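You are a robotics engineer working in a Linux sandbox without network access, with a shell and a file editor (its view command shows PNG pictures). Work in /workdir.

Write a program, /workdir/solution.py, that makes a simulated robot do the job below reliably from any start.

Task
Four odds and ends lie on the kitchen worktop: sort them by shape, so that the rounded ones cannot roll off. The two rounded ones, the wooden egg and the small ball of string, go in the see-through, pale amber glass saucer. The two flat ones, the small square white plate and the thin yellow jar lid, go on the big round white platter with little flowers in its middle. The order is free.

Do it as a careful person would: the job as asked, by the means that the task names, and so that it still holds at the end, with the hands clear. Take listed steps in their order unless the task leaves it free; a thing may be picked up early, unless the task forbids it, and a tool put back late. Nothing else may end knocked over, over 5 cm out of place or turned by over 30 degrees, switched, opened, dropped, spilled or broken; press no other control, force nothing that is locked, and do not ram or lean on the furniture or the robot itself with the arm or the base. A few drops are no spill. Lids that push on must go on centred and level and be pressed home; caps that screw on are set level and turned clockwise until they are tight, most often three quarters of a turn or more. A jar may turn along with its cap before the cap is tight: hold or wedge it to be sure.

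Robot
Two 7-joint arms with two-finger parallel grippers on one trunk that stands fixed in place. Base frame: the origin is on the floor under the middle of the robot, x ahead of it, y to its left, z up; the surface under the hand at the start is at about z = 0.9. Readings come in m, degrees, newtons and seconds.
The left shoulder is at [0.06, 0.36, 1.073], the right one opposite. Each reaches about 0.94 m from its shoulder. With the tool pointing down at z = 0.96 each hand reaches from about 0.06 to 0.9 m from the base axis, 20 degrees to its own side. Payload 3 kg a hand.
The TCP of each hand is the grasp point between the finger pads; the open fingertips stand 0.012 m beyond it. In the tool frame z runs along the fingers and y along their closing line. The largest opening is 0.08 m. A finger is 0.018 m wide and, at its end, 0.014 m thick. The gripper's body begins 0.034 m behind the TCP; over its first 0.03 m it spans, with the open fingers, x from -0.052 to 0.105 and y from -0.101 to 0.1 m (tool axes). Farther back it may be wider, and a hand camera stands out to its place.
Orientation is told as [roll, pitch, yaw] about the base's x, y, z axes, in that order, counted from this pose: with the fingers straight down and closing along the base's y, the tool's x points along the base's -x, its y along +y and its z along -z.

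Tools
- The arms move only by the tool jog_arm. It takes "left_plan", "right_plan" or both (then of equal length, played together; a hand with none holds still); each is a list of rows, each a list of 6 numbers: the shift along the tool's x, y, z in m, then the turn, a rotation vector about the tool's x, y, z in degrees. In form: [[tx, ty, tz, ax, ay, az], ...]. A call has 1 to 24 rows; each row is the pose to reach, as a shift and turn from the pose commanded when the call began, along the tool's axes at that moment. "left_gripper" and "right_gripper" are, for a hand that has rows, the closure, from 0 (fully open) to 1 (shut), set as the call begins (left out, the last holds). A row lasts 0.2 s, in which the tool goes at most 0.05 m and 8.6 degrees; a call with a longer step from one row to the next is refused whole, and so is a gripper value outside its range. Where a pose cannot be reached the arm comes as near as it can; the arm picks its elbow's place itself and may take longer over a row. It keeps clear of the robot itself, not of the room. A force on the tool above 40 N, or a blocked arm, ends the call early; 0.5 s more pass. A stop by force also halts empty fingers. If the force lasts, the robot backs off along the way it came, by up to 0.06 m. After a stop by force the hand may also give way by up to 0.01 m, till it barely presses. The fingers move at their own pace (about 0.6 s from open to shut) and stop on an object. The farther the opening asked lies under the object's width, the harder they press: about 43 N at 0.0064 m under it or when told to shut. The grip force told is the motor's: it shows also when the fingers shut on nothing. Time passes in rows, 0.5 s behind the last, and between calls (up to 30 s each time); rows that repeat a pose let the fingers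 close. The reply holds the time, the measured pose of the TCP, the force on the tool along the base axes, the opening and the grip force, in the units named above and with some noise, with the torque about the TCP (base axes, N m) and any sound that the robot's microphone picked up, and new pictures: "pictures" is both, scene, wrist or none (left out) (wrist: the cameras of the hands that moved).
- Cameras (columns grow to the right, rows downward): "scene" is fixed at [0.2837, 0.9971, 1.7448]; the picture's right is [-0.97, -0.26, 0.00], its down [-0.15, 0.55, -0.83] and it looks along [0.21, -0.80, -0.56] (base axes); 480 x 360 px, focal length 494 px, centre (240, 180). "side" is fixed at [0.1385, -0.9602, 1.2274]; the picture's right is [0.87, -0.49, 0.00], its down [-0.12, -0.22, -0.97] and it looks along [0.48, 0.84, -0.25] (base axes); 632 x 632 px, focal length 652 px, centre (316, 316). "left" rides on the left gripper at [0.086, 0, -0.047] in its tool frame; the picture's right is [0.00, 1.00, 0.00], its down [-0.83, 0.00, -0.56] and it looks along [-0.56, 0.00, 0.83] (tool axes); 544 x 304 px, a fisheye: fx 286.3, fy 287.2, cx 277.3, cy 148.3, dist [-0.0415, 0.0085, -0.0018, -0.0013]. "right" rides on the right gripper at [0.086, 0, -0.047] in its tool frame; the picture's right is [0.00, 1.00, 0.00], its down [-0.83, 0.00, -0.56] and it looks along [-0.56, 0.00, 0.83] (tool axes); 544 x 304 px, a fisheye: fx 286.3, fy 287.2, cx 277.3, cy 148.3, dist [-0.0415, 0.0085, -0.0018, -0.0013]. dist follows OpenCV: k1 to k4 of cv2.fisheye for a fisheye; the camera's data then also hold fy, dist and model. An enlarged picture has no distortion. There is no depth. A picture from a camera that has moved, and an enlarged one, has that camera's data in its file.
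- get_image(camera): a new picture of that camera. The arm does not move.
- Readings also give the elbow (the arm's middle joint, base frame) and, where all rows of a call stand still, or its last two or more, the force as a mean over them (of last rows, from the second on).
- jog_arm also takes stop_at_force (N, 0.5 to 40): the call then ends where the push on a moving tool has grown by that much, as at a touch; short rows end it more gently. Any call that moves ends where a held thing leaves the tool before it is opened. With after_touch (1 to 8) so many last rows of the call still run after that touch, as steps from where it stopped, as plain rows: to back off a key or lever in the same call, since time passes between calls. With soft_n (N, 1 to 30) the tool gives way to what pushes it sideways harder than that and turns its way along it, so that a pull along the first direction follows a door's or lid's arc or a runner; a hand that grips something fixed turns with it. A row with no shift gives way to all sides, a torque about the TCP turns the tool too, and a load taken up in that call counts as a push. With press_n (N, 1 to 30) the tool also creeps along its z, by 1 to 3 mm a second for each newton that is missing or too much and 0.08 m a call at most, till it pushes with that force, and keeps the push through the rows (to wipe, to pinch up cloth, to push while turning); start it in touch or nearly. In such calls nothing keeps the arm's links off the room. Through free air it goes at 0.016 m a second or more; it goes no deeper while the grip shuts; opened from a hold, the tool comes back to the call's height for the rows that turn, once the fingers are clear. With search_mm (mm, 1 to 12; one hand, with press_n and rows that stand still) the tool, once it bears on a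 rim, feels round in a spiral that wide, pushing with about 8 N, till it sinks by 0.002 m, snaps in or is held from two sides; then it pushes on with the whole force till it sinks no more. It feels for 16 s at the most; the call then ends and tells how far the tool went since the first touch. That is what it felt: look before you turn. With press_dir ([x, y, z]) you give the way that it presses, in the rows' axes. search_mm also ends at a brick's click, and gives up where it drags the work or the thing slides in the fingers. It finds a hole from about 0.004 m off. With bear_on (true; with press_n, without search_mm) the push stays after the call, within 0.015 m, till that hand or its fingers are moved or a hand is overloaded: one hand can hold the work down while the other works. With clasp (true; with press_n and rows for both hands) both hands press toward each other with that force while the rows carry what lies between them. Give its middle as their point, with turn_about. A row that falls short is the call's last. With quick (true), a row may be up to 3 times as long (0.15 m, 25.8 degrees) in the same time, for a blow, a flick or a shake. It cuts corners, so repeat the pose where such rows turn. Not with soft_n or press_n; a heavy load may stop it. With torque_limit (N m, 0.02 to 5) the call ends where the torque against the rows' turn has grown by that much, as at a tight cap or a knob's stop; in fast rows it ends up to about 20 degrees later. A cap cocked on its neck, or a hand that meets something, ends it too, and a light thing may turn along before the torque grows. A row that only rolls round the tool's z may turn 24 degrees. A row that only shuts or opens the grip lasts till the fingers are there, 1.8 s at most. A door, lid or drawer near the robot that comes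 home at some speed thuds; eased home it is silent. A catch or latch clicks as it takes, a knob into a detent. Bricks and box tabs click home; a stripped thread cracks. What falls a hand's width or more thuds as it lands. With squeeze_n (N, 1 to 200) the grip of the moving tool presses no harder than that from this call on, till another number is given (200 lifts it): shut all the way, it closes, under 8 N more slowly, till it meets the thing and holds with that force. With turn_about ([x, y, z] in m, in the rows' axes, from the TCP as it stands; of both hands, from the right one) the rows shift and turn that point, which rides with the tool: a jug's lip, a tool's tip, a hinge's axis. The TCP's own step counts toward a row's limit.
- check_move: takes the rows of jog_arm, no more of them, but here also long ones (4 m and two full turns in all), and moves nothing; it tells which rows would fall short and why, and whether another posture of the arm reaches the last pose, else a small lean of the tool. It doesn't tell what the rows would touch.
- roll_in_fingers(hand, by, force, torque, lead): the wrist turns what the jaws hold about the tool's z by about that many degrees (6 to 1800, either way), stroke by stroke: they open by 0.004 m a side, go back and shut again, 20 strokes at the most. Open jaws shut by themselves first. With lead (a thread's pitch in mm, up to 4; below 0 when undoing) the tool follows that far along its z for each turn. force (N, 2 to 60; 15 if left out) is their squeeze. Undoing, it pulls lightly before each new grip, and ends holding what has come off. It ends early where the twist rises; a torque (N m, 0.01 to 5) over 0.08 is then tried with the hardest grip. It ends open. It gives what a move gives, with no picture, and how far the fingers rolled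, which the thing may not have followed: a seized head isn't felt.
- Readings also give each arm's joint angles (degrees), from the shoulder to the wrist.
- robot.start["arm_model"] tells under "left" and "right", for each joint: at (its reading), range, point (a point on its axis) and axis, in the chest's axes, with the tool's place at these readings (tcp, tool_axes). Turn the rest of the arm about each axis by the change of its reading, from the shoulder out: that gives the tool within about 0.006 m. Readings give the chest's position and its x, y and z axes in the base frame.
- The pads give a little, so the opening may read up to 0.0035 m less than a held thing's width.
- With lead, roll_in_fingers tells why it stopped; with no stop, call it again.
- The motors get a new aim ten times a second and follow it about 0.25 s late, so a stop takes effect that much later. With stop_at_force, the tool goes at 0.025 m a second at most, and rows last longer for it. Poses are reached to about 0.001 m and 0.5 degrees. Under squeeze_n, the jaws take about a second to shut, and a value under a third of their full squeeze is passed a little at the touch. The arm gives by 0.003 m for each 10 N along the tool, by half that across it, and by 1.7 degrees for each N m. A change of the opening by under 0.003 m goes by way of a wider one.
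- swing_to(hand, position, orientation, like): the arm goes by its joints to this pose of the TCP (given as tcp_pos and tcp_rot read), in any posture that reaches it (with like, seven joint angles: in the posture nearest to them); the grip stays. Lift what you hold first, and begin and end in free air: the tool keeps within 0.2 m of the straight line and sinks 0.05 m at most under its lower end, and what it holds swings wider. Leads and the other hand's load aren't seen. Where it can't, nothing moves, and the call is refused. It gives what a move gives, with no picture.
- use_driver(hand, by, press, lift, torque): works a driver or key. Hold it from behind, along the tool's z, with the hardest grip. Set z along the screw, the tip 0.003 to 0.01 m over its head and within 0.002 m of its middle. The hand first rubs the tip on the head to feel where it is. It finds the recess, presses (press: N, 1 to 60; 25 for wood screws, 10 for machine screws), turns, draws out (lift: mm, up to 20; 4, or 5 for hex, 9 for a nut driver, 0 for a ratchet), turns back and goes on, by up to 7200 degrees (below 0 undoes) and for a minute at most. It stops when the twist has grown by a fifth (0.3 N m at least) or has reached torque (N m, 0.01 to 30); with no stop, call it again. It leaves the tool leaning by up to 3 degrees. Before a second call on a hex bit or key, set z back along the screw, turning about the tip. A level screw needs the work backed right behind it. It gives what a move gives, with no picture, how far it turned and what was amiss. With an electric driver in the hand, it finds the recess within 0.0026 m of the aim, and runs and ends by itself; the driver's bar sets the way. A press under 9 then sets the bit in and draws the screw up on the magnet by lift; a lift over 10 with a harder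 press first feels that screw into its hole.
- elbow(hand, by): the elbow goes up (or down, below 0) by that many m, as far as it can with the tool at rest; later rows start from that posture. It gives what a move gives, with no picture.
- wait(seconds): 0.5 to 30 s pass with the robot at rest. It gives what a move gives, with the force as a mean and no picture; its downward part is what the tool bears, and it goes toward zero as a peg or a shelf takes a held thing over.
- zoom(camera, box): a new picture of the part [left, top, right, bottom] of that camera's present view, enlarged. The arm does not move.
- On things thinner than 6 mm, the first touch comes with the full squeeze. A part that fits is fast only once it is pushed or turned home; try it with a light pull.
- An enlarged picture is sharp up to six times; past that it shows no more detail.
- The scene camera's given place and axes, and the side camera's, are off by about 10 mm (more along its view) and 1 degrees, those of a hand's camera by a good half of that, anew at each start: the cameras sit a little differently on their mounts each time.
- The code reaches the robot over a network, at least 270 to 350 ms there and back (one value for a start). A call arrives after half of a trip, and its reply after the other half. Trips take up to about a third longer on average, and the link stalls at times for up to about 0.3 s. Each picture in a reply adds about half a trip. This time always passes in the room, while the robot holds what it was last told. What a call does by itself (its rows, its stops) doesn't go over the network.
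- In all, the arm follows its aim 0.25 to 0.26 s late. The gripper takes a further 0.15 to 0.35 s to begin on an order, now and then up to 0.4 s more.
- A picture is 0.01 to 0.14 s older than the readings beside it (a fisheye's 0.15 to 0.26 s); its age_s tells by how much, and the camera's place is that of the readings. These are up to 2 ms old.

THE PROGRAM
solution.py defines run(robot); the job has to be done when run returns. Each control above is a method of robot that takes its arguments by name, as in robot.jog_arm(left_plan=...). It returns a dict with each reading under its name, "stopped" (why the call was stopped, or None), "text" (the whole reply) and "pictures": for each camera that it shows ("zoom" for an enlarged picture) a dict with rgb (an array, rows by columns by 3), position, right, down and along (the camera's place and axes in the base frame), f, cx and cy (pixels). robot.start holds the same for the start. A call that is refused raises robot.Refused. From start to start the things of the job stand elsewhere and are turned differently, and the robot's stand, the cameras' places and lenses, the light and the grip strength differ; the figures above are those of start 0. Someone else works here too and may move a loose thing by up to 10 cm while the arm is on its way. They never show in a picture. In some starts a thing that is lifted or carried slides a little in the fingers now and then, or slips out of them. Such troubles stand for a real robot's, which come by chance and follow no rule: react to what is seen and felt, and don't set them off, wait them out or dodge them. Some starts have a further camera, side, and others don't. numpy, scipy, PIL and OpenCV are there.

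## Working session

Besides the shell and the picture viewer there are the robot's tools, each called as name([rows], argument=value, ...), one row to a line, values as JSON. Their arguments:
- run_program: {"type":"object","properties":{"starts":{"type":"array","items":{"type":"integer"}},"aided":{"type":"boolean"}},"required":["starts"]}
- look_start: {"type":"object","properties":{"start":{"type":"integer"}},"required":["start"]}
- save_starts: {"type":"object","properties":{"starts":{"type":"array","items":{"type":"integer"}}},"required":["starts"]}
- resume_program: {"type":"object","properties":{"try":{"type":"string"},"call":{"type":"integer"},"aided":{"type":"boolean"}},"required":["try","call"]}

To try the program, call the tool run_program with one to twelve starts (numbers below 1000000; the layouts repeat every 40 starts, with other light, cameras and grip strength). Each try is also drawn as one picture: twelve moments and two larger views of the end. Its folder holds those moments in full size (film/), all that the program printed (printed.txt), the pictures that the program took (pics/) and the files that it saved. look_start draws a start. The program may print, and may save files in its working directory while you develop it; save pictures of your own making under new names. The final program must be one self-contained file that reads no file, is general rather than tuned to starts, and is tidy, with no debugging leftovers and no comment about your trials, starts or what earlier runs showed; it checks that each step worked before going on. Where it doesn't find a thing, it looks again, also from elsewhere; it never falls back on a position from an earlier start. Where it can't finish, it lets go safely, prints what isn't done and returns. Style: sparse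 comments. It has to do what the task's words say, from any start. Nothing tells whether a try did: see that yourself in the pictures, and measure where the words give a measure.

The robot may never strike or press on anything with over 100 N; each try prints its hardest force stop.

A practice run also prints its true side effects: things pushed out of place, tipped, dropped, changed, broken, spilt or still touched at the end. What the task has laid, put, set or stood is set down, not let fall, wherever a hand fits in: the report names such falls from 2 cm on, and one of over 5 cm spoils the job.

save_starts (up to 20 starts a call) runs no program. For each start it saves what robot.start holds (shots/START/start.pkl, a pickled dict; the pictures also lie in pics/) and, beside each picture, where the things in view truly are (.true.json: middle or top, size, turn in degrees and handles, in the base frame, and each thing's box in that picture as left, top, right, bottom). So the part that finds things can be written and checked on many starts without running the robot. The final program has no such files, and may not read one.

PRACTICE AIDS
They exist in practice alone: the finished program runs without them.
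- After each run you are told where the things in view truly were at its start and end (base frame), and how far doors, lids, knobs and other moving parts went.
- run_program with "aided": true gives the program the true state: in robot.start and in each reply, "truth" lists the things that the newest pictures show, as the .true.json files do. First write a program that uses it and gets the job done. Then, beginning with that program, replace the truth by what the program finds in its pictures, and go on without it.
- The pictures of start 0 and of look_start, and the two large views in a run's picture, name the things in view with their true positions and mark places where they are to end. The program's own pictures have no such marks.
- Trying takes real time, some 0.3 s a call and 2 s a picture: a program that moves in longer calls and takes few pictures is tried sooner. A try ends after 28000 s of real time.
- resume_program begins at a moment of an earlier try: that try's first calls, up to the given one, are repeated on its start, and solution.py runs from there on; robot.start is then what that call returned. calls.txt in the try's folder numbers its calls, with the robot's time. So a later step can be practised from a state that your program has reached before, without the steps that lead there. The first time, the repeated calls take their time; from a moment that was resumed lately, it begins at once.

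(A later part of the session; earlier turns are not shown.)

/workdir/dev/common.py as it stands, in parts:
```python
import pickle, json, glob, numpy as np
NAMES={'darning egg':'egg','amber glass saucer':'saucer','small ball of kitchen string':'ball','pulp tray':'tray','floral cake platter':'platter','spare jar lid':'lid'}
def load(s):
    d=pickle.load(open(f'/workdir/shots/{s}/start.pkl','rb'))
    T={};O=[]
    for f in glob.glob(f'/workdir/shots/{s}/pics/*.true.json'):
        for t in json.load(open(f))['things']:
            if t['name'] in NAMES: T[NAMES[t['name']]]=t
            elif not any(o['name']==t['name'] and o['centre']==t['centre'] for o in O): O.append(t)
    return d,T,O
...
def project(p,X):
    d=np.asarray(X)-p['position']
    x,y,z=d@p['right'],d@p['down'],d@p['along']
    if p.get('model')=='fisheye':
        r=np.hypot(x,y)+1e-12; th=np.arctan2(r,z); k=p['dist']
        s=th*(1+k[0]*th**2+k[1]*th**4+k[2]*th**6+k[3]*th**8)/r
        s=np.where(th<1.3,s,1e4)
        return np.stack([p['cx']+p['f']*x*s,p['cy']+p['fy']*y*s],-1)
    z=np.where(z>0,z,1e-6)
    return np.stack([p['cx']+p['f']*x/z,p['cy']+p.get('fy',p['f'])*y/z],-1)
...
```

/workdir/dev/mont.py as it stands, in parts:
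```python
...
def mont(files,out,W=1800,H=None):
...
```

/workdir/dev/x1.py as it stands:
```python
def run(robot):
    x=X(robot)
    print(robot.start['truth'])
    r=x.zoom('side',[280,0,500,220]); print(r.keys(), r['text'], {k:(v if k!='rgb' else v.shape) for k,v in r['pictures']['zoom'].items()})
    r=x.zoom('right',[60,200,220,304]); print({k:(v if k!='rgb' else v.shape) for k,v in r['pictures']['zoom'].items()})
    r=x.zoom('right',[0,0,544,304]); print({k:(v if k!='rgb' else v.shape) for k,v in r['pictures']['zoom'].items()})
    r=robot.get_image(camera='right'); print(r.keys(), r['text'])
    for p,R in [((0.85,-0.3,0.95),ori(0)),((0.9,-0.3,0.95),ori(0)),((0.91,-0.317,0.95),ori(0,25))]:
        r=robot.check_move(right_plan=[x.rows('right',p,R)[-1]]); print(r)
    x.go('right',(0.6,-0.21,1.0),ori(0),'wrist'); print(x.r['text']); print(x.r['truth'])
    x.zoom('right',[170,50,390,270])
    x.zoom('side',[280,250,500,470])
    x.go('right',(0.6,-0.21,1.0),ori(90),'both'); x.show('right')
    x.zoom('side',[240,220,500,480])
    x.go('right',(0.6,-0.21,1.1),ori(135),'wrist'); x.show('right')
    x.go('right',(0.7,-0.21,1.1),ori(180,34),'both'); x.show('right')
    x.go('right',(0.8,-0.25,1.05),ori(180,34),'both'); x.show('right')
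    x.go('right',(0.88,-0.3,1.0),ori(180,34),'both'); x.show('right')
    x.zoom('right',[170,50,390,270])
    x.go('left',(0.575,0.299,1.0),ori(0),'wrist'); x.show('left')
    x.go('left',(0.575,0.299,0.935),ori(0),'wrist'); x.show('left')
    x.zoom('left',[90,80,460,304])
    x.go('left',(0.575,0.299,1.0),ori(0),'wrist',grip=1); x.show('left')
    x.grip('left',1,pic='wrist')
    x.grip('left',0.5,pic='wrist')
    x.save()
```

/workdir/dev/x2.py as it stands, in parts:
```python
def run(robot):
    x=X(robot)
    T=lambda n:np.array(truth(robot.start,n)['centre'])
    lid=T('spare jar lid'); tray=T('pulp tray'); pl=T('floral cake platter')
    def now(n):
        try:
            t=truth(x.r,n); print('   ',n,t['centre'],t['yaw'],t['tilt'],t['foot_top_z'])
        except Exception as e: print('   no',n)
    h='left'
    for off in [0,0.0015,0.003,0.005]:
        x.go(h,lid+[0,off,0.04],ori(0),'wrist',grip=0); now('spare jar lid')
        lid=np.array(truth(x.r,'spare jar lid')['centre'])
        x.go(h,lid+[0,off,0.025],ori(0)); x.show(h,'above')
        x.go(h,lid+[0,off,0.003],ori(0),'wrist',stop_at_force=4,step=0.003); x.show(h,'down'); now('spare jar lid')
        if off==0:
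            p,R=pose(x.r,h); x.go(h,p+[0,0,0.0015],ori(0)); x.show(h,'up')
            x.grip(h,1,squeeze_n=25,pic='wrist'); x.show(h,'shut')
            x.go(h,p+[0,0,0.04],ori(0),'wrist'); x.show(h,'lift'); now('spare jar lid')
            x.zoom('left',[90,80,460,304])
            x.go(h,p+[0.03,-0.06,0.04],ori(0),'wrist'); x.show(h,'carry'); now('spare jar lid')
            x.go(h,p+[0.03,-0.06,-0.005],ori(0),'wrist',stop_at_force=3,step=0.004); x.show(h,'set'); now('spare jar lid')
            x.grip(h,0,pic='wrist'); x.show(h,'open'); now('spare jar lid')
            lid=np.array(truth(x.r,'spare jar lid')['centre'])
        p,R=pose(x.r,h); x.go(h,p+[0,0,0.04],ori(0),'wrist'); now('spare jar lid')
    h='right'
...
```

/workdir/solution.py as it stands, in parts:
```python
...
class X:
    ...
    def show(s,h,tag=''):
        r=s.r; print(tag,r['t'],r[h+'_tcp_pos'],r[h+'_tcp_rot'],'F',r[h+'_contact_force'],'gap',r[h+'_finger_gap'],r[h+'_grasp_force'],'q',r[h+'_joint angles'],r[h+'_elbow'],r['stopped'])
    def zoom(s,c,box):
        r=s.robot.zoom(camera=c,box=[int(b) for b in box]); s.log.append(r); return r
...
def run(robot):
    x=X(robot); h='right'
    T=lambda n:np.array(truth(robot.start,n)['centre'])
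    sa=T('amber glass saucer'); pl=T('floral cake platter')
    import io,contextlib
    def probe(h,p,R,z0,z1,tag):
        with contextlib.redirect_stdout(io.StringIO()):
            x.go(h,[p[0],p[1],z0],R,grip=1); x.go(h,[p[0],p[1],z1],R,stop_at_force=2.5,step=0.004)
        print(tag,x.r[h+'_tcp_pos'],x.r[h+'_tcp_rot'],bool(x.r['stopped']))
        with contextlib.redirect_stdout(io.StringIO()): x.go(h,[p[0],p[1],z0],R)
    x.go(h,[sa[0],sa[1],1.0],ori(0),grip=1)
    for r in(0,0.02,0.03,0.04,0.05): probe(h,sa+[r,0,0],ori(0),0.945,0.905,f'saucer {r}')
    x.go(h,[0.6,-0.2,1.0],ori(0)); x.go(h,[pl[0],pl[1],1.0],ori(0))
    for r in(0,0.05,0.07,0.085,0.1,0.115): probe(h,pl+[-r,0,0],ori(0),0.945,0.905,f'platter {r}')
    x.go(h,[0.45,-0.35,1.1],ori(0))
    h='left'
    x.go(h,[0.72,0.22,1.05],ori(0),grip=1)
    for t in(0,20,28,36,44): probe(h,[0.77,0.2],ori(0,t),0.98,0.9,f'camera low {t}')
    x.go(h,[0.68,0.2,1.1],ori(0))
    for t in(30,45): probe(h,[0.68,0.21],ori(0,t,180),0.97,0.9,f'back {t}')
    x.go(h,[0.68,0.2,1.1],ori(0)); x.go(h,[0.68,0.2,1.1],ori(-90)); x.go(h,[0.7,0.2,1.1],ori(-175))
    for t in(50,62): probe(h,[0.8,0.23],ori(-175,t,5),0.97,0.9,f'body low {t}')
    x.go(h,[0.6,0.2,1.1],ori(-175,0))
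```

View /workdir/view/a.png

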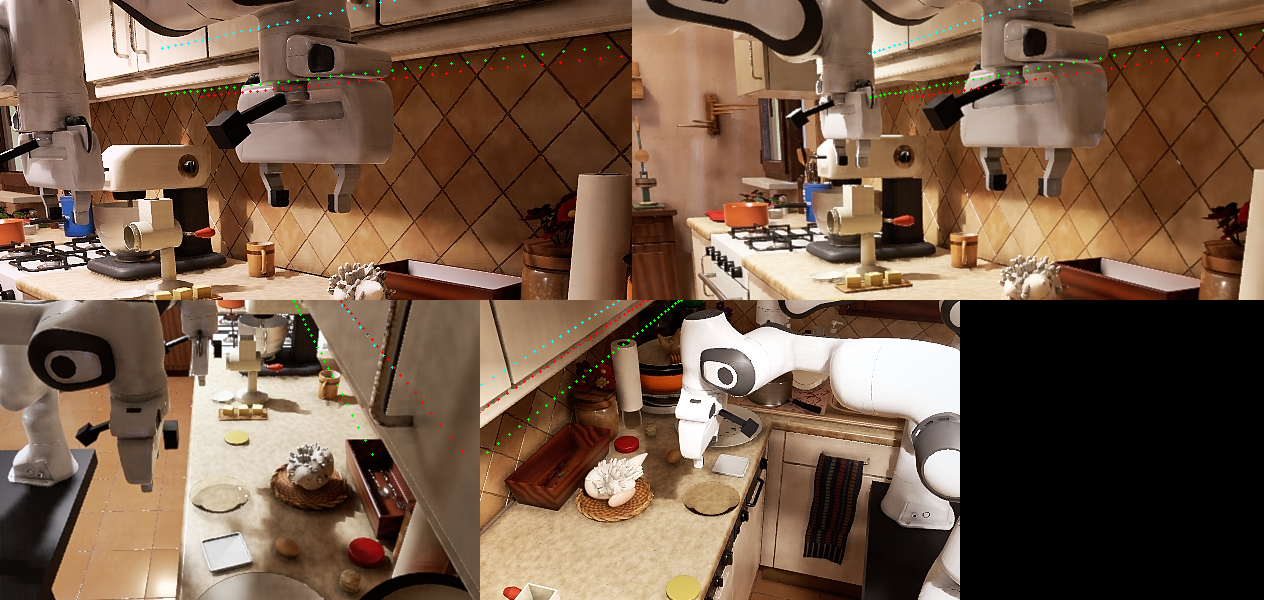

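```bash
cd /workdir; mkdir -p src; cat > src/a_head.py <<'E'
"""Sort four things by shape: egg and ball into the saucer, square plate and lid onto the platter.

The hand cameras calibrate themselves, map the worktop by stereo and find the things by their
outlines. Every move is checked against that map, every step against what is seen and felt.

A pose is (x, y, z, yaw, lean about x, lean about y) in metres and degrees, in the base frame.
A spot is (x, y, z of the thing's foot, turn in radians).
"""
import itertools
from dataclasses import dataclass
from functools import cached_property

import cv2
import numpy as np
from scipy import ndimage
from scipy.optimize import least_squares
from scipy.spatial.transform import Rotation

HANDS = ("left", "right")
TOOL_DOWN = np.diag([-1.0, 1.0, -1.0])
UP = np.array([0.0, 0.0, 1.0])
WORKTOP_Z = 0.9
FINGERTIP = 0.012
FULL_GAP = 0.08


@dataclass(frozen=True, eq=False)
class Kind:
    name: str
    shape: str
    radius: float
    height: float
    turns: tuple = (0.0,)
    half_length: float = 0.0
    floor: tuple = ()


EGG = Kind("wooden egg", "round", 0.0205, 0.040, tuple(np.radians(range(0, 180, 30))), 0.030)
BALL = Kind("ball of string", "round", 0.0202, 0.042, half_length=0.0202)
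LID = Kind("yellow lid", "disc", 0.0385, 0.011)
PLATE = Kind("square plate", "square", 0.050, 0.010, tuple(np.radians(range(0, 90, 9))))
SAUCER = Kind("glass saucer", "dish", 0.078, 0.021, floor=(0.050, 0.005))
PLATTER = Kind("platter", "dish", 0.148, 0.022, floor=(0.096, 0.006))
GOALS = {PLATE: PLATTER, LID: PLATTER, EGG: SAUCER, BALL: SAUCER}


def heading(angle):
    return np.stack([np.cos(angle), np.sin(angle)], -1)


def unit(vectors):
    return vectors / np.linalg.norm(vectors, axis=-1, keepdims=True)


def rotation(pose):
    pose = np.asarray(pose)
    lean = Rotation.from_rotvec(pose[..., [4, 5, 3]] * [1, 1, 0], degrees=True)
    yaw = Rotation.from_rotvec(pose[..., 3:4] * UP, degrees=True)
    return (lean * yaw).as_matrix() @ TOOL_DOWN


def box_corners(low, high):
    return np.array(list(itertools.product(*zip(low, high))))


def finger_boxes(gap):
    inner = gap / 2
    boxes = []
    for side in (-1, 1):
        for thickness, top, end in ((0.014, -0.008, FINGERTIP), (0.026, -0.034, -0.008)):
            low, high = sorted((side * inner, side * (inner + thickness)))
            boxes.append(((-0.0095, low, top), (0.0095, high, end)))
    return boxes

E
cat > src/b_see.py <<'E'

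# ---------------------------------------------------------------------------------- pictures

class View:
    """One undistorted picture of a hand camera; `hidden` holds point sets that block it."""

    def __init__(self, picture, mount, hidden):
        self.rgb = picture["rgb"]
        self.f = picture["f"]
        self.middle = complex(picture["cx"] - 0.5, picture["cy"] - 0.5)
        u, _, v = np.linalg.svd(np.stack([picture[k] for k in ("right", "down", "along")], 1))
        self.given_axes, self.given_origin = u @ v, np.array(picture["position"])
        self.mount = mount
        blocked = np.zeros(self.rgb.shape[:2], np.uint8)
        for points in hidden:
            pixels, depth = self.project(points)
            pixels = pixels[depth > 0.01]
            if len(pixels) > 2:
                hull = cv2.convexHull(np.int32(np.stack([pixels.real, pixels.imag], 1)))
                cv2.fillConvexPoly(blocked, hull, 1)
        self.open = cv2.dilate(blocked, np.ones((25, 25), np.uint8)) == 0
        self.open[[0, -1]] = self.open[:, [0, -1]] = False

    @property
    def axes(self):
        return self.given_axes @ self.mount.turn

    @property
    def origin(self):
        return self.given_origin + self.given_axes @ self.mount.shift

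    def project(self, points):
        """Pixels as complex numbers (column + i row), and depths."""
        local = np.float32(points - self.origin) @ np.float32(self.axes)
        scale = np.float32(self.f) / np.maximum(local[..., 2], 1e-3)
        return (local[..., 0] + 1j * local[..., 1]) * scale + self.middle, local[..., 2]

    def index(self, pixels):
        rows, columns = self.open.shape
        return (np.clip(pixels.imag + 0.5, 0, rows - 1).astype(np.int32),
                np.clip(pixels.real + 0.5, 0, columns - 1).astype(np.int32))

    def rays(self, pixels):
        slope = (pixels - self.middle) / self.f
        return np.stack([slope.real, slope.imag, np.ones(slope.shape)], -1)

    @cached_property
    def colour(self):
        """Log brightness, yellowness and redness."""
        r, g, b = np.moveaxis(np.log(cv2.GaussianBlur(np.float32(self.rgb), (0, 0), 0.7) + 10), 2, 0)
        return np.dstack([(r + g + b) / 3, g - b - 1.2 * (r - g), r - g])

    @cached_property
    def edges(self):
        """Edge direction (doubled angle, length up to 1), finely and coarsely smoothed."""
        channels = self.colour * np.float32([1.0, 0.7, 1.5])
        slope = (cv2.Scharr(channels, -1, 1, 0) + 1j * cv2.Scharr(channels, -1, 0, 1)) / 32
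        square = (slope * slope).sum(2)
        tensor = np.float32(np.dstack([square.real, square.imag, (abs(slope) ** 2).sum(2)]))
        fields = []
        for sigma in (0.7, 1.8):
            t = cv2.GaussianBlur(tensor, (0, 0), sigma)
            fields.append((t[..., 0] + 1j * t[..., 1]) / (t[..., 2] + 0.012 ** 2))
        return fields

    @cached_property
    def features(self):
        grey = cv2.createCLAHE(2.0, (4, 4)).apply(cv2.cvtColor(self.rgb, cv2.COLOR_RGB2GRAY))
        sift = cv2.SIFT_create(2000, contrastThreshold=0.015, enable_precise_upscale=True)
        points, codes = sift.detectAndCompute(grey, np.uint8(self.open))
        return self.rays(np.array([complex(*p.pt) for p in points], complex)), codes


class Mount:
    """How a hand camera really sits, found from features that several of its views share."""

    def __init__(self):
        self.shift, self.turn = np.zeros(3), np.eye(3)
        self.views, self.pairs, self.rays = [], np.zeros((0, 2), int), np.zeros((0, 2, 3))

    def add(self, view):
        rays, codes = view.features
        if len(rays) < 10:
            return
        for i, other in list(enumerate(self.views))[-8:]:
            found = cv2.BFMatcher().knnMatch(other.features[1], codes, k=2)
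            good = [(a.queryIdx, a.trainIdx) for a, b in found if a.distance < 0.78 * b.distance]
            if good and np.linalg.norm(other.given_origin - view.given_origin) > 0.02:
                a, b = np.array(good).T
                self.rays = np.r_[self.rays, np.stack([other.features[0][a], rays[b]], 1)]
                self.pairs = np.r_[self.pairs, np.tile([i, len(self.views)], (len(a), 1))]
        self.views.append(view)

    def solve(self):
        if len(self.pairs) < 50:
            return
        axes = np.array([v.given_axes for v in self.views])
        origins = np.array([v.given_origin for v in self.views])

        def misses(error, chosen):
            pairs = self.pairs[chosen]
            turned = axes @ Rotation.from_rotvec(error[3:]).as_matrix()
            a, b = unit(np.einsum("npij,npj->pni", turned[pairs], self.rays[chosen]))
            eyes = (origins + axes @ error[:3])[pairs]
            base, normal = eyes[:, 1] - eyes[:, 0], np.cross(a, b)
            spread = np.sqrt((np.cross(base, a) ** 2 + np.cross(base, b) ** 2).sum(1))
            reach = (np.cross(base, b) * normal).sum(1) / ((normal ** 2).sum(1) + 1e-12)
            return self.views[0].f * (normal * base).sum(1) / spread, reach

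        error = np.zeros(6)
        for gate, scale in ((8.0, 2.0), (2.0, 0.5), (1.0, 0.3)):
            miss, reach = misses(error, slice(None))
            chosen = (abs(miss) < gate) & (reach > 0.12) & (reach < 2.0)
            error = least_squares(lambda e: np.r_[misses(e, chosen)[0], e[:3] / 0.01, e[3:] / 0.02],
                                  error, loss="cauchy", f_scale=scale, x_scale=0.01).x
        self.shift, self.turn = error[:3], Rotation.from_rotvec(error[3:]).as_matrix()


class Stereo:
    """Depth from two views that lie side by side; it is kept in the pixels of `view`."""

    def __init__(self, view, other):
        if (other.origin - view.origin) @ view.axes[:, 0] < 0:
            view, other = other, view
        base = other.origin - view.origin
        down = unit(np.cross(view.axes[:, 2], base))
        level = np.stack([unit(base), down, np.cross(unit(base), down)], 1)
        lens = np.array([[view.f, 0, view.middle.real], [0, view.f, view.middle.imag], [0, 0, 1]])
        size = view.open.shape[::-1]
        warps = [lens @ level.T @ v.axes @ np.linalg.inv(lens) for v in (view, other)]
        left, right = (cv2.warpPerspective(self.texture(v), w, size)
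                       for v, w in zip((view, other), warps))
        shift = self.match(left, right)
        shift = cv2.warpPerspective(shift, warps[0], size,
                                    flags=cv2.INTER_NEAREST | cv2.WARP_INVERSE_MAP)
        rows, columns = np.indices(shift.shape)
        rays = view.rays(columns + 1j * rows)
        forward = rays @ (view.axes.T @ level[:, 2])
        depth = view.f * np.linalg.norm(base) / np.maximum(shift, 1) / forward
        self.view, self.base = view, np.linalg.norm(base)
        self.depth = np.where((shift > 12) & view.open, depth, np.nan)
        self.local = (rays * self.depth[..., None])[::2, ::2].reshape(-1, 3)
        self.local = self.local[np.isfinite(self.local[:, 2])]

    @staticmethod
    def texture(view):
        detail = view.colour[..., 0] - cv2.GaussianBlur(view.colour[..., 0], (0, 0), 4)
        detail /= np.sqrt(cv2.GaussianBlur(detail * detail, (0, 0), 4)) + 0.012
        return detail * view.open

    @staticmethod
    def match(left, right, span=128):
        matcher = cv2.StereoSGBM_create(0, span, 7, P1=400, P2=3200, disp12MaxDiff=1,
                                        preFilterCap=40, uniquenessRatio=12,
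                                        mode=cv2.STEREO_SGBM_MODE_HH)
        padded = [np.uint8(np.clip(128 + 50 * np.pad(i, ((0, 0), (span, 0))), 0, 255))
                  for i in (left, right)]
        raw = np.ascontiguousarray(matcher.compute(*padded)[:, span:])
        rows, columns = np.indices(raw.shape, np.float32)
        moved = cv2.remap(right, columns - raw / np.float32(16), rows, cv2.INTER_LINEAR)
        both, first, second = (cv2.blur(i, (9, 9)) for i in (left * moved, left ** 2, moved ** 2))
        raw[both < 0.6 * np.sqrt(abs(first * second) + 1e-6)] = 0
        return cv2.filterSpeckles(raw, 0, 150, 16)[0] / np.float32(16)

    @property
    def points(self):
        return self.local @ self.view.axes.T + self.view.origin

    def votes(self, points):
        """+1 where this pair sees a surface at the point, -1 where it sees through it."""
        pixels, depth = self.view.project(points)
        beyond = self.depth[self.view.index(pixels)] - depth
        slack = 0.006 + 0.7 * depth ** 2 / (self.view.f * self.base)
        return (depth > 0.05) * ((abs(beyond) < slack) * 1 - (beyond > 2 * slack))


# ---------------------------------------------------------------------------- finding things

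def outline(kind, spots, eye, count):
    """The contour that a thing shows to a camera at `eye`, for each of the spots."""
    circle = heading(np.linspace(0, 2 * np.pi, count, endpoint=False))
    foot, ahead = spots[:, None, :3], heading(spots[:, 3:])
    along = np.dstack([ahead, np.zeros((len(spots), 1))])
    across = np.cross(UP, along)
    if kind.shape == "round":
        centre = foot + UP * kind.height / 2
        sizes = np.array([kind.half_length, kind.radius, kind.height / 2])
        frame = np.concatenate([along, across, np.broadcast_to(UP, along.shape)], 1)
        sight = (eye - centre) @ frame.transpose(0, 2, 1) / sizes
        near = 1 / (sight ** 2).sum(2, keepdims=True)
        first = unit(np.cross(sight, [0.01, 0.02, 1.0]))
        ring = circle[:, :1] * first + circle[:, 1:] * unit(np.cross(sight, first))
        return centre + ((sight * near + np.sqrt(abs(1 - near)) * ring) * sizes) @ frame
    if kind.shape == "square":
        circle = np.clip(1.15 * circle / abs(circle).max(1, keepdims=True), -0.98, 0.98)
    rim = kind.radius * (circle[:, :1] * along + circle[:, 1:] * across)
    rise = kind.height - 0.0015
    if kind.shape == "disc":
        facing = (unit(rim) * unit((eye - foot) * [1, 1, 0] + 1e-9)).sum(2, keepdims=True)
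        rise = rise * np.clip(0.5 - 2 * facing, 0, 1)
    return foot + rim + UP * rise


def match(kind, spots, views, fine):
    """How well the outline at each spot follows the edges of the views, from about 0 to 1."""
    total, weight = np.zeros(len(spots)), np.full(len(spots), 0.25)
    for view in views:
        pixels, depth = view.project(spots[:, :3])
        distance = np.linalg.norm(spots[:, :3] - view.origin, axis=1)
        inside = abs(pixels - view.middle) < view.f * (1.3 + kind.radius / distance)
        some = np.flatnonzero(inside & (depth > 0.04) & (distance < 0.85))
        if not len(some):
            continue
        pixels, _ = view.project(outline(kind, spots[some], view.origin, 96 if fine else 32))
        tangent = (np.roll(pixels, 1, 1) - np.roll(pixels, -1, 1)) ** 2
        index = view.index(pixels)
        if fine:
            edges = ndimage.map_coordinates(view.edges[0], [pixels.imag, pixels.real], order=1)
        else:
            edges = view.edges[1][index]
        seen = view.open[index] * np.minimum(0.35 / distance[some, None], 1.5) ** 2
        total[some] -= (seen * (edges * tangent.conj()).real / (abs(tangent) + 1e-9)).mean(1)
        weight[some] += seen.mean(1)
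    return total / weight


def tint(kind, spot, views):
    """Colour inside the outline less the colour just outside it."""
    steps, weights = [], []
    for view in views:
        pixels, depth = view.project(outline(kind, spot[None], view.origin, 32)[0])
        middle = pixels.mean()
        inner, outer = (view.index(middle + np.outer(k, pixels - middle).ravel())
                        for k in ((0.3, 0.5, 0.7), 1 + np.array([0.012, 0.02]) / kind.radius))
        if depth.min() > 0.03 and min(view.open[inner].mean(), view.open[outer].mean()) > 0.4:
            inner, outer = (np.median(view.colour[i][view.open[i]], 0) for i in (inner, outer))
            steps.append(inner - outer)
            weights.append(depth.mean() ** -2)
    return np.average(steps, 0, weights) if steps else np.zeros(3)


def refine(kind, spot, views):
    turning = len(kind.turns) > 1
    for step in (0.002, 0.0007, 0.00025):
        grid = np.arange(-2, 3) * step
        turns = grid[::2] / kind.radius * (2 if kind is EGG else 1) if turning else [0]
        spots = spot + np.array(list(itertools.product(grid, grid, [0], turns)))
        for _ in range(3):
            scores = match(kind, spots, views, True)
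            best = spots[scores.argmax()]
            if np.allclose(best, spot):
                break
            spots, spot = spots + best - spot, best
    return spot, scores.max()


def candidates(kind, feet, views, count):
    """The best few spots among the given foot points, each with the score of its outline."""
    scores = np.array([match(kind, np.c_[feet, np.full(len(feet), turn)], views, False)
                       for turn in kind.turns])
    spots = np.c_[feet, np.array(kind.turns)[scores.argmax(0)]]
    scores = scores.max(0)
    found = []
    while len(found) < count and len(scores) and scores.max() > 0.15:
        spot = spots[scores.argmax()]
        scores[np.linalg.norm(feet[:, :2] - spot[:2], axis=1) < 0.016] = 0
        found.append(refine(kind, spot, views))
    return found

E
cat > dev/t_det.py <<'E'
import sys,pickle,time; sys.path.insert(0,'dev')
import common,mont
exec(open('src/a_head.py').read()+open('src/b_see.py').read())
K=dict(egg=EGG,ball=BALL,lid=LID,tray=PLATE,saucer=SAUCER,platter=PLATTER)
def mk(p,m):
    h=p['hand'];r=p['read']; R=Rotation.from_euler('xyz',r[h+'_tcp_rot'],degrees=True).as_matrix()@TOOL_DOWN
    b=finger_boxes(r[h+'_finger_gap'])
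    return View(p,m,[box_corners(*x)@R.T+r[h+'_tcp_pos'] for x in b])
if __name__=='__main__':
  for s in map(int,sys.argv[2:]):
    L=pickle.load(open(f'runs/{sys.argv[1]}_start{s}/log.pkl','rb')); _,T,_=common.load(s%40)
    t=time.time()
    M={h:Mount() for h in HANDS}; V={h:[mk(p,M[h]) for p in L if p['hand']==h] for h in HANDS}
    for h in HANDS:
        for v in V[h]: M[h].add(v)
        M[h].solve()
    S=[Stereo(*V[h][i:i+2]) for h in HANDS for i in range(0,len(V[h]),2)]
    P=np.vstack([x.points for x in S]); P=P[abs(P[:,2]-0.91)<0.03]
    G=np.zeros((240,400),bool); ij=np.int32((P[:,:2]-[0,-1])/0.005); ij=ij[(ij>=0).all(1)&(ij<G.shape).all(1)]; G[tuple(ij.T)]=1
    G=ndimage.binary_closing(G,np.ones((15,15)))
    xy=np.argwhere(G)*0.005+[0,-1]; xy=xy[np.minimum(np.hypot(*(xy-[0.06,0.36]).T),np.hypot(*(xy-[0.06,-0.36]).T))<0.93]
    feet=np.c_[xy,np.full(len(xy),0.9)]; print('start',s,len(feet),round(time.time()-t,1))
    W=V['left']+V['right']
    for n,k in K.items():
        t=time.time(); c=candidates(k,feet,W[::2],6 if k.shape=='round' else 3); tr=np.array(T[n]['centre'][:2])
        c.sort(key=lambda a:-a[1])
        print(f' {n} {time.time()-t:.1f}s')
        for sp,sc in c[:4 if k.shape=='round' else 3]:
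            near=[m for m in K if np.linalg.norm(sp[:2]-T[m]['centre'][:2])<0.015]
            print('    ',np.round(sp[:2],3),f'{sc:.2f}',np.round(tint(k,sp,W),2),near,np.round((sp[:2]-tr)*1000,1) if n in near else '', (round(np.degrees(sp[3])),T[n]['yaw']) if n in near and len(k.turns)>1 else '')
E
python3 dev/t_det.py 005 0 1 39
```

```text
start 0 28148 7.4
 egg 5.1s
     [ 0.78 -0.19] 0.67 [-0.09  0.09  0.09] ['egg'] [ 0.1 -1.2] (75, 176.0)
     [ 0.947 -0.219] 0.55 [-0.71 -1.96  1.5 ] []  
     [ 0.953 -0.221] 0.54 [-0.53 -1.95  1.43] []  
     [0.74  0.543] 0.45 [-0.38 -0.01  0.11] []  
 ball 1.1s
     [ 0.781 -0.184] 0.58 [0.04 0.1  0.03] ['egg']  
     [0.66  0.442] 0.45 [ 0.25  0.05 -0.16] []  
     [0.711 0.441] 0.43 [ 0.31  0.01 -0.2 ] []  
     [ 0.95  -0.211] 0.39 [-0.32 -1.83  1.32] []  
 lid 1.2s
     [0.576 0.3  ] 0.78 [-0.11  0.37 -0.  ] ['lid'] [1.1 0.6] 
     [ 0.967 -0.225] 0.60 [-0.96 -1.84  1.45] []  
     [0.646 0.575] 0.58 [ 0.07 -0.05 -0.04] []  
 tray 5.5s
     [ 0.601 -0.211] 0.73 [ 0.24 -0.06 -0.11] ['tray'] [ 1.  -1.5] (1, -180.0)
     [ 0.601 -0.212] 0.73 [ 0.24 -0.06 -0.11] ['tray'] [ 0.9 -1.5] (1, -180.0)
     [ 0.601 -0.212] 0.73 [ 0.24 -0.06 -0.11] ['tray'] [ 0.9 -1.5] (1, -180.0)
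 saucer 0.6s
     [ 0.608 -0.022] 0.67 [-0.11  0.06  0.04] ['saucer'] [ 1.8 -1. ] 
     [ 0.6   -0.041] 0.42 [-0.05  0.06  0.02] []  
     [ 0.621 -0.034] 0.31 [-0.17  0.04  0.06] []  
 platter 0.6s
     [ 0.701 -0.43 ] 0.74 [ 0.31 -0.04 -0.1 ] ['platter'] [-1.9 -1.5] 
     [ 0.701 -0.43 ] 0.74 [ 0.31 -0.04 -0.1 ] ['platter'] [-1.8 -1.6] 
     [ 0.701 -0.43 ] 0.74 [ 0.31 -0.04 -0.1 ] ['platter'] [-1.8 -1.6] 
start 1 28777 7.9
 egg 4.4s
     [0.451 0.336] 0.60 [-0.21  0.1   0.14] ['egg'] [1.2 0.4] (48, 136.0)
     [0.712 0.429] 0.54 [-0.07  0.09  0.02] ['ball']  
     [0.838 0.508] 0.47 [-0.54 -1.66  1.18] []  
     [ 0.963 -0.539] 0.47 [-1.6  -0.13 -0.12] []  
 ball 0.9s
     [0.71  0.429] 0.45 [-0.04  0.09  0.01] ['ball'] [-1.1  1.1] 
     [0.447 0.331] 0.43 [ 0.46  0.11 -0.09] ['egg']  
     [0.72  0.429] 0.43 [-0.03  0.09  0.  ] ['ball'] [9.4 0.8] 
     [0.833 0.5  ] 0.42 [-0.65 -1.66  1.18] []  
 lid 0.9s
     [0.315 0.638] 0.72 [-0.13  0.37  0.01] ['lid'] [0.5 0.5] 
     [0.848 0.513] 0.60 [-0.87 -1.75  1.29] []  
     [0.848 0.513] 0.60 [-0.88 -1.76  1.29] []  
 tray 4.9s
     [0.573 0.276] 0.71 [ 0.2  -0.06 -0.1 ] ['tray'] [-0.2 -0.3] (45, -135.0)
     [0.559 0.262] 0.45 [ 0.2  -0.03 -0.1 ] []  
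     [0.841 0.527] 0.43 [-0.87 -1.79  1.31] []  
 saucer 0.6s
     [0.383 0.467] 0.64 [-0.15  0.06  0.05] ['saucer'] [1.5 0.5] 
     [0.398 0.457] 0.50 [-0.14  0.06  0.04] []  
     [0.587 0.256] 0.33 [ 0.09 -0.02 -0.07] []  
 platter 0.6s
     [0.796 0.195] 0.69 [ 0.38 -0.04 -0.1 ] ['platter'] [-4.5  0.2] 
     [0.796 0.195] 0.69 [ 0.38 -0.04 -0.1 ] ['platter'] [-4.5  0.2] 
     [0.796 0.195] 0.69 [ 0.38 -0.04 -0.1 ] ['platter'] [-4.3  0. ] 
start 39 27963 7.7
 egg 5.9s
     [ 0.763 -0.231] 0.60 [-0.01  0.11  0.06] ['egg'] [-3.8 -0.7] (55, -24.0)
     [ 0.946 -0.218] 0.54 [-0.33 -1.81  1.3 ] []  
     [0.741 0.54 ] 0.46 [-0.44 -0.    0.11] []  
     [0.6  0.18] 0.44 [-0.04  0.39 -0.02] []  
 ball 0.8s
     [ 0.765 -0.227] 0.49 [0.05 0.1  0.03] ['egg']  
     [ 0.855 -0.17 ] 0.47 [ 0.01  0.1  -0.01] ['ball'] [0.8 1. ] 
     [0.661 0.441] 0.45 [ 0.28  0.03 -0.15] []  
     [0.711 0.439] 0.41 [ 0.34 -0.   -0.17] []  
 lid 1.1s
     [0.615 0.189] 0.75 [-0.08  0.39 -0.01] ['lid'] [ 0.2 -1.7] 
     [0.647 0.574] 0.58 [ 0.07 -0.03 -0.05] []  
     [ 0.962 -0.224] 0.56 [-1.   -1.85  1.45] []  
 tray 5.9s
     [ 0.598 -0.211] 0.72 [ 0.2  -0.05 -0.1 ] ['tray'] [-2.  -0.7] (1, -180.0)
     [ 0.598 -0.211] 0.72 [ 0.2  -0.05 -0.1 ] ['tray'] [-2.  -0.7] (1, -180.0)
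     [ 0.598 -0.212] 0.71 [ 0.21 -0.05 -0.1 ] ['tray'] [-2.  -2.3] (91, -180.0)
 saucer 0.7s
     [ 0.65  -0.017] 0.66 [-0.12  0.04  0.04] ['saucer'] [-1.8 -1.3] 
     [ 0.65  -0.017] 0.66 [-0.12  0.04  0.04] ['saucer'] [-1.8 -1.3] 
     [ 0.643 -0.036] 0.42 [-0.22  0.04  0.07] []  
 platter 0.7s
     [ 0.698 -0.428] 0.74 [ 0.33 -0.04 -0.1 ] ['platter'] [-4.8  0.2] 
     [ 0.698 -0.428] 0.74 [ 0.33 -0.04 -0.1 ] ['platter'] [-4.7  0.2] 
     [ 0.698 -0.427] 0.74 [ 0.31 -0.04 -0.1 ] ['platter'] [-5.3  0.7] 
```

```bash
cd /workdir; cat > dev/t_crop.py <<'E'
import sys; sys.path.insert(0,'dev')
from t_det import *
out=[]
for s in (0,1,39):
    L=pickle.load(open(f'runs/005_start{s}/log.pkl','rb')); d,T,_=common.load(s%40)
    for p in L[::3]+[d['pictures']['side']]:
        c=np.array(T['ball']['centre']); u=common.project(p,c); D=np.linalg.norm(c-p['position']); r=int(0.04*p['f']/D*1.2)
        if (u<r).any() or (u>540-r).any() or D>0.7 and 'hand' in p: continue
        u=np.int32(u); out.append(cv2.resize(p['rgb'][u[1]-r:u[1]+r,u[0]-r:u[0]+r,::-1],(200,200),interpolation=cv2.INTER_CUBIC))
for s in (3,4,15,17,25,26,37):
    d,T,_=common.load(s); p=d['pictures']['side']
    c=np.array(T['ball']['centre']); u=common.project(p,c); D=np.linalg.norm(c-p['position']); r=int(0.06*p['f']/D*1.2)
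    if (u<r).any() or (u>630-r).any(): continue
    u=np.int32(u); out.append(cv2.resize(p['rgb'][u[1]-r:u[1]+r,u[0]-r:u[0]+r,::-1],(200,200),interpolation=cv2.INTER_CUBIC))
mont.mont(out,'view/a.png',W=1400)
E
python3 dev/t_crop.py
```

```text
(no output)
```

View /workdir/view/a.png

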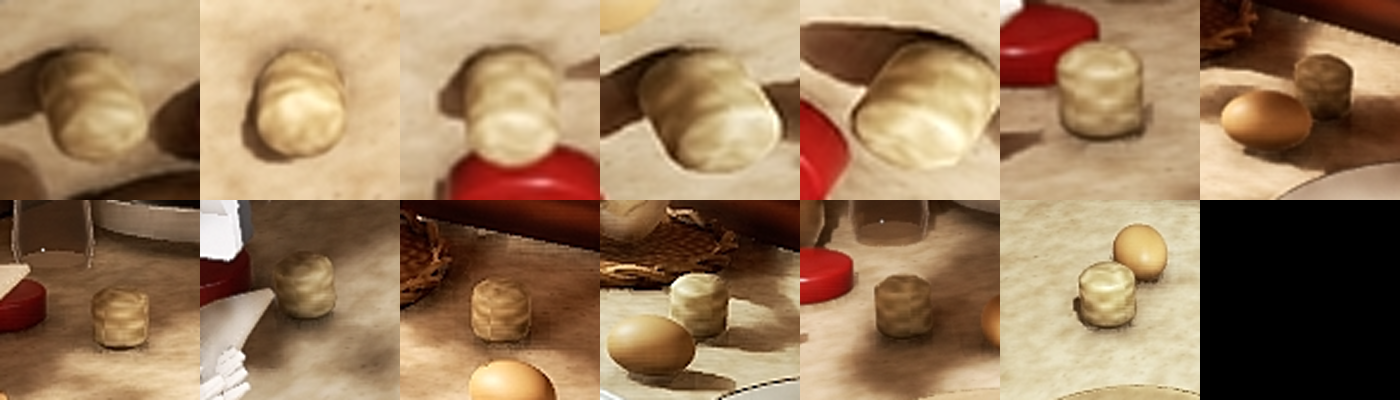

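```bash
cd /workdir; python3 - <<'E'
import re
s=open('src/a_head.py').read()
s=s.replace('BALL = Kind("ball of string", "round", 0.0202, 0.042, half_length=0.0202)','BALL = Kind("ball of string", "drum", 0.0195, 0.042)')
s=s.replace('"round"','"oval"').replace('"disc"','"drum"')
open('src/a_head.py','w').write(s)
s=open('src/b_see.py').read()
s=s.replace('"round"','"oval"').replace('"disc"','"drum"')
s=s.replace("rise = rise * np.clip(0.5 - 2 * facing, 0, 1)","rise = kind.height * (0.5 - 0.39 * np.clip(2.6 * facing, -1, 1))")
open('src/b_see.py','w').write(s)
s=open('dev/t_det.py').read()
s=s.replace("k.shape=='round'","k in(EGG,BALL)").replace("for n,k in K.items():","for n,k in K.items():\n        if n not in os.environ.get('KINDS',' '.join(K)): continue").replace("import sys,","import os,sys,")
open('dev/t_det.py','w').write(s)
E
KINDS="ball lid" python3 dev/t_det.py 005 0 1 39
```

```text
start 0 28148 8.2
 ball 1.6s
     [ 0.777 -0.191] 0.52 [-0.14  0.09  0.11] ['egg']  
     [ 0.941 -0.218] 0.48 [-0.78 -1.86  1.41] []  
     [ 0.941 -0.218] 0.48 [-0.78 -1.86  1.42] []  
     [ 0.91 -0.32] 0.45 [-0.11  0.08  0.04] ['ball'] [-0.7 -2.7] 
 lid 1.1s
     [0.576 0.3  ] 0.78 [-0.11  0.37 -0.01] ['lid'] [0.7 0.6] 
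     [ 0.966 -0.225] 0.59 [-0.94 -1.84  1.44] []  
     [0.646 0.575] 0.57 [ 0.07 -0.05 -0.05] []  
start 1 28777 7.2
 ball 1.6s
     [0.709 0.428] 0.61 [-0.1   0.08  0.03] ['ball'] [-1.9 -0. ] 
     [0.824 0.502] 0.43 [-0.97 -1.73  1.27] []  
     [0.449 0.336] 0.40 [0.   0.11 0.05] ['egg']  
     [0.354 0.373] 0.39 [-0.33 -0.1   0.13] []  
 lid 1.0s
     [0.316 0.638] 0.72 [-0.13  0.37  0.01] ['lid'] [0.7 0.5] 
     [0.847 0.513] 0.59 [-0.87 -1.76  1.29] []  
     [0.847 0.513] 0.59 [-0.87 -1.76  1.29] []  
start 39 27963 6.4
 ball 1.3s
     [ 0.851 -0.172] 0.55 [-0.06  0.1   0.01] ['ball'] [-3.  -1.2] 
     [ 0.759 -0.231] 0.49 [-0.01  0.11  0.06] ['egg']  
     [ 0.933 -0.229] 0.42 [-0.71 -1.86  1.35] []  
     [0.663 0.435] 0.39 [ 0.22  0.09 -0.12] []  
 lid 0.9s
     [0.615 0.19 ] 0.74 [-0.08  0.39 -0.01] ['lid'] [-0.2 -1.5] 
     [0.647 0.574] 0.57 [ 0.07 -0.03 -0.05] []  
     [ 0.96  -0.224] 0.55 [-0.97 -1.84  1.44] []  
```

```bash
cd /workdir; python3 - <<'E'
s=open('src/a_head.py').read()
s=s.replace("import itertools\n","import heapq\nimport itertools\nfrom collections import Counter\n")
s=s.replace("from scipy.spatial.transform","from scipy.spatial import cKDTree\nfrom scipy.spatial.transform")
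a=s.index("@dataclass(frozen=True, eq=False)"); b=s.index("def heading")
s=s[:a].rstrip()+'''
SQUEEZE = 28
TOUCH = 3.5
APPROACH = 0.055
CARRY = 0.038
NORMAL_BOX, WIDE_BOX = [66, 140, 488, 156], [0, 0, 544, 304]

# Gripper body, its rear block, camera and wrist column, as boxes in the tool frame.
HAND_BOXES = [((-0.026, -0.101, -0.100), (0.026, 0.101, -0.034)),
              ((-0.052, -0.101, -0.100), (0.033, 0.101, -0.045)),
              ((0.030, -0.016, -0.100), (0.103, 0.016, -0.049)),
              ((-0.080, -0.080, -0.150), (0.050, 0.080, -0.100)),
              ((-0.050, -0.050, -0.290), (0.050, 0.050, -0.150))]


class Setback(Exception):
    """A step did not work out; the job goes on from a new look."""


@dataclass(frozen=True, eq=False)
class Kind:
    """`tint` bounds how much yellower and redder than its ground a thing looks."""
    name: str
    shape: str
    radius: float
    height: float
    tint: tuple
    turns: tuple = (0.0,)
    half_length: float = 0.0
    floor_radius: float = 0.0
    floor_height: float = 0.0


EGG = Kind("wooden egg", "oval", 0.0205, 0.040, ((0.03, 0.35), (0.02, 0.40)),
           turns=tuple(np.radians(range(0, 180, 20))), half_length=0.030)
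BALL = Kind("ball of string", "drum", 0.0195, 0.042, ((0.02, 0.25), (-0.07, 0.20)))
LID = Kind("yellow lid", "drum", 0.0385, 0.011, ((0.20, 0.90), (-0.15, 0.20)))
PLATE = Kind("square plate", "square", 0.050, 0.010, ((-0.15, 0.03), (-0.30, 0.06)),
             turns=tuple(np.radians(range(0, 90, 6))), floor_height=0.0047)
SAUCER = Kind("glass saucer", "dish", 0.078, 0.021, ((-0.03, 0.20), (-0.10, 0.15)),
              floor_radius=0.050, floor_height=0.005)
PLATTER = Kind("platter", "dish", 0.148, 0.022, ((-0.15, 0.05), (-0.30, 0.02)),
               floor_radius=0.096, floor_height=0.006)
GOALS = {PLATE: PLATTER, LID: PLATTER, BALL: SAUCER, EGG: SAUCER}
DISHES, FLAT = (PLATTER, SAUCER), (PLATE, LID)


'''+s[b:]
s=s.replace('''def rotation(pose):''','''def apart(a, b):
    """Distance over the worktop."""
    return np.linalg.norm(np.asarray(a)[..., :2] - np.asarray(b)[..., :2], axis=-1)


def disc(centre, radius, step):
    line = np.arange(-int(radius / step), int(radius / step) + 1) * step
    grid = np.array(list(itertools.product(line, line)))
    return centre[:2] + grid[np.linalg.norm(grid, axis=1) <= radius]


def thinned(points, cell):
    """Indices of one point for each cube of that size."""
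    return np.unique(np.int64(points / cell) @ [1 << 32, 1 << 16, 1], return_index=True)[1]


def rotation(pose):''')
s=s.replace('''def box_corners''','''def posed(position, yaw, pitch=0.0, roll=0.0):
    """Pitch leans the fingers ahead along the yaw, roll leans them to its left."""
    ahead = heading(np.radians(yaw))
    return np.r_[position, yaw, pitch * ahead[1] + roll * ahead[0], roll * ahead[1] - pitch * ahead[0]]


def shifted(pose, shift):
    return pose + np.r_[shift, 0, 0, 0]


def backed(pose, distance):
    return shifted(pose, -distance * rotation(pose)[:, 2])


def box_corners''')
open('src/a_head.py','w').write(s)

s=open('src/b_see.py').read()
s+='''
def likeness(kind, spot, score, views):
    """The outline's score, less a penalty for the wrong colour."""
    low, high = np.array(kind.tint).T
    steps = tint(kind, spot, views)[1:]
    return score - 2.0 * np.maximum(0, np.maximum(low - steps, steps - high)).sum()


def detect(kind, feet, views, count=6):
    """(likeness, spot) pairs, best first; egg and ball must each fit better than the other."""
    found = []
    for spot, score in candidates(kind, feet, views, count):
        value = likeness(kind, spot, score, views)
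        rival = {EGG: BALL, BALL: EGG}.get(kind)
        if rival and value > 0.2:
            near = disc(spot, 0.009, 0.003)
            for other, other_score in candidates(rival, np.insert(near, 2, spot[2], 1), views, 1):
                value -= 3 * max(0.0, likeness(rival, other, other_score, views) - value)
        found.append((value, spot))
    return sorted(found, key=lambda pair: -pair[0])

'''
open('src/b_see.py','w').write(s)
E
cat > src/c_room.py <<'E'

# ---------------------------------------------------------------------------------- the room

def dish_height(dish, distance):
    return np.interp(distance, (dish.floor_radius, dish.radius), (dish.floor_height, dish.height))


def footprint(kind, spot, count=48):
    ring = heading(np.linspace(0, 2 * np.pi, count, endpoint=False))
    if kind.shape == "square":
        ring /= abs(ring).max(1, keepdims=True)
    ring = ring * [kind.half_length or kind.radius, kind.radius]
    return spot[:2] + ring @ heading(np.array([spot[3], spot[3] + np.pi / 2]))


def surface(kind, spot):
    """Points on a thing's surface; a dish's flat floor is left out."""
    if kind.shape == "dish":
        radii = np.linspace(kind.floor_radius + 0.004, kind.radius + 0.002, 7)
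        layers = zip(radii / kind.radius, dish_height(kind, radii))
    elif kind.shape == "oval":
        angles = np.linspace(0.2, np.pi - 0.2, 9)
        layers = zip(np.sin(angles), kind.height / 2 * (1 - np.cos(angles)))
    else:
        layers = [(1, z) for z in np.linspace(0, kind.height, 2 + int(kind.height / 0.01))]
        layers += [(scale, kind.height) for scale in (0.25, 0.5, 0.75)]
    ring = footprint(kind, spot, int(kind.radius * 1200)) - spot[:2]
    return np.vstack([np.insert(spot[:2] + scale * ring, 2, spot[2] + z, 1) for scale, z in layers])


class Room:
    """The worktop, what stands on it, and where the things of the job were last seen."""
    CELL, CORNER, SHAPE = 0.005, np.array([-0.1, -1.2]), (280, 480)

    def __init__(self):
        self.level = WORKTOP_Z
        self.pairs, self.spots, self.history = [], {}, []
        self.points = self.raised = np.zeros((0, 3))

    def add(self, pair, limbs):
        points = pair.points
        keep = (points[:, 2] > self.level - 0.03) & (points[:, 2] < 1.4) & (apart(points, (0, 0)) < 1.25)
        keep &= cKDTree(limbs).query(points)[0] > 0.13
        keep = np.flatnonzero(keep)
        pair.local = pair.local[keep[thinned(points[keep], 0.004)]]
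        self.pairs.append(pair)
        self.points = np.vstack([p.points for p in self.pairs])
        heights = self.points[:, 2]
        if (abs(heights - self.level) < 0.01).sum() > 2000:
            for band in (0.02, 0.008, 0.004):
                self.level = np.median(heights[abs(heights - self.level) < band])
        raised = self.points[heights > self.level + 0.014]
        raised = raised[thinned(raised, 0.005)]
        votes = sum(p.votes(raised) / np.linalg.norm(raised - p.view.origin, axis=1) for p in self.pairs)
        self.raised = raised[votes > 0.5]

    def note(self, kind, spot):
        self.spots[kind] = spot
        self.history.append((kind, spot))

    def clutter(self):
        """Raised points that do not belong to a thing of the job, where it is or has been."""
        points = self.raised
        for kind, spot in self.history:
            reach = max(kind.half_length, kind.radius * (1.3 if kind is PLATE else 1)) + 0.014
            points = points[(apart(points, spot) > reach) | (points[:, 2] > spot[2] + 0.06)]
        return points

    def obstacles(self, *ignored):
        things = [surface(kind, spot) for kind, spot in self.spots.items() if kind not in ignored]
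        return np.vstack([self.clutter(), *things])

    def feet(self, kind, places):
        """The places, each at the height of the worktop or of the dish that stands there."""
        heights = np.zeros(len(places))
        for dish in DISHES:
            if kind not in DISHES and dish in self.spots:
                distance = apart(places, self.spots[dish])
                heights = np.where(distance < dish.radius, dish_height(dish, distance), heights)
        return np.c_[places, self.level + heights]

    def worktop(self, tolerance, hole, margin=0.0):
        """Places seen level with the worktop, holes filled, that far from its edges."""
        points = self.points[abs(self.points[:, 2] - self.level) < tolerance]
        cells = np.int32((points[:, :2] - self.CORNER) / self.CELL)
        cells = cells[((cells >= 0) & (cells < self.SHAPE)).all(1)]
        grid = np.zeros(self.SHAPE, np.uint8)
        grid[tuple(cells.T)] = 1
        grid = cv2.morphologyEx(grid, cv2.MORPH_CLOSE, np.ones((int(hole / self.CELL) | 1,) * 2))
        grid = ndimage.distance_transform_edt(grid) * self.CELL > margin
        return (np.argwhere(grid) + 0.5) * self.CELL + self.CORNER

    def holds(self, dish, kind):
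        if dish not in self.spots or kind not in self.spots:
            return False
        rim = apart(footprint(kind, self.spots[kind]), self.spots[dish]).max()
        return rim < dish.radius - 0.004


class Space:
    """Tells how much room an arm's hand, and what it holds, has among some obstacle points."""
    AMPLE = 0.025

    def __init__(self, arm, points, level):
        self.arm, self.points, self.level = arm, points, level
        self.tree = cKDTree(points)

    def clearance(self, pose, gap, load=None):
        turn, position = rotation(pose), pose[:3]
        low, high = np.array(finger_boxes(gap) + HAND_BOXES).transpose(1, 0, 2)
        lowest = position[2] + np.minimum(low * turn[2], high * turn[2]).sum(1) - self.level
        if lowest[:4].min() < 0.001:
            return 0.0
        room = [self.AMPLE, lowest[4:].min(), self.tree.query(self.arm.wrist(pose))[0] - 0.085]
        near = self.tree.query_ball_point(position - 0.11 * turn[:, 2], 0.21)
        if near:
            local = ((self.points[near] - position) @ turn)[:, None]
            outside = np.maximum(np.maximum(low - local, local - high), 0)
            room.append(np.sqrt((outside ** 2).sum(2).min()))
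        if load is not None:
            room.append(self.tree.query(load @ turn.T + position)[0].min())
        return min(room)

    def ranked(self, poses, costs, measure, least):
        """Indices of reachable poses with enough clearance, cheapest and roomiest first."""
        waiting = []
        order = np.argsort(costs)
        for i in order[self.arm.reaches(poses[order])][:500]:
            while waiting and waiting[0][0] <= costs[i]:
                yield heapq.heappop(waiting)[1]
            room = measure(i)
            if room >= least:
                heapq.heappush(waiting, (costs[i] + 8 * (1 - room / self.AMPLE) ** 2, i))
        while waiting:
            yield heapq.heappop(waiting)[1]

    def route(self, goal, gap, load=None, onward=()):
        """Waypoints of a clear way to the goal, low and direct if that will do, or None."""
        start = self.arm.pose
        least = min(0.014, *(0.8 * self.clearance(end, gap, load) for end in (start, goal)))
        detours = [(0.0, 0.0, False)] + [(rise, back, True) for rise, back in sorted(
            itertools.product((0, 0.02, 0.05, 0.09, 0.14), (0, 0.06, 0.13, 0.22)), key=sum)]
        for rise, back, level in detours[load is not None:]:
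            corners = [end.copy() for end in (start, goal)] if level else []
            for corner in corners:
                corner[2] = max(start[2], goal[2]) + rise
                corner[:2] -= back * unit(corner[:2] - self.arm.shoulder[:2])
            way = [*corners, goal]
            poses = between([start, *way], 0.012, 6)
            if (self.arm.reaches(poses, slack=1).all()
                    and all(self.clearance(pose, gap, load) >= least for pose in poses)
                    and self.arm.can_follow([*way, *onward])):
                return way
        return None

E
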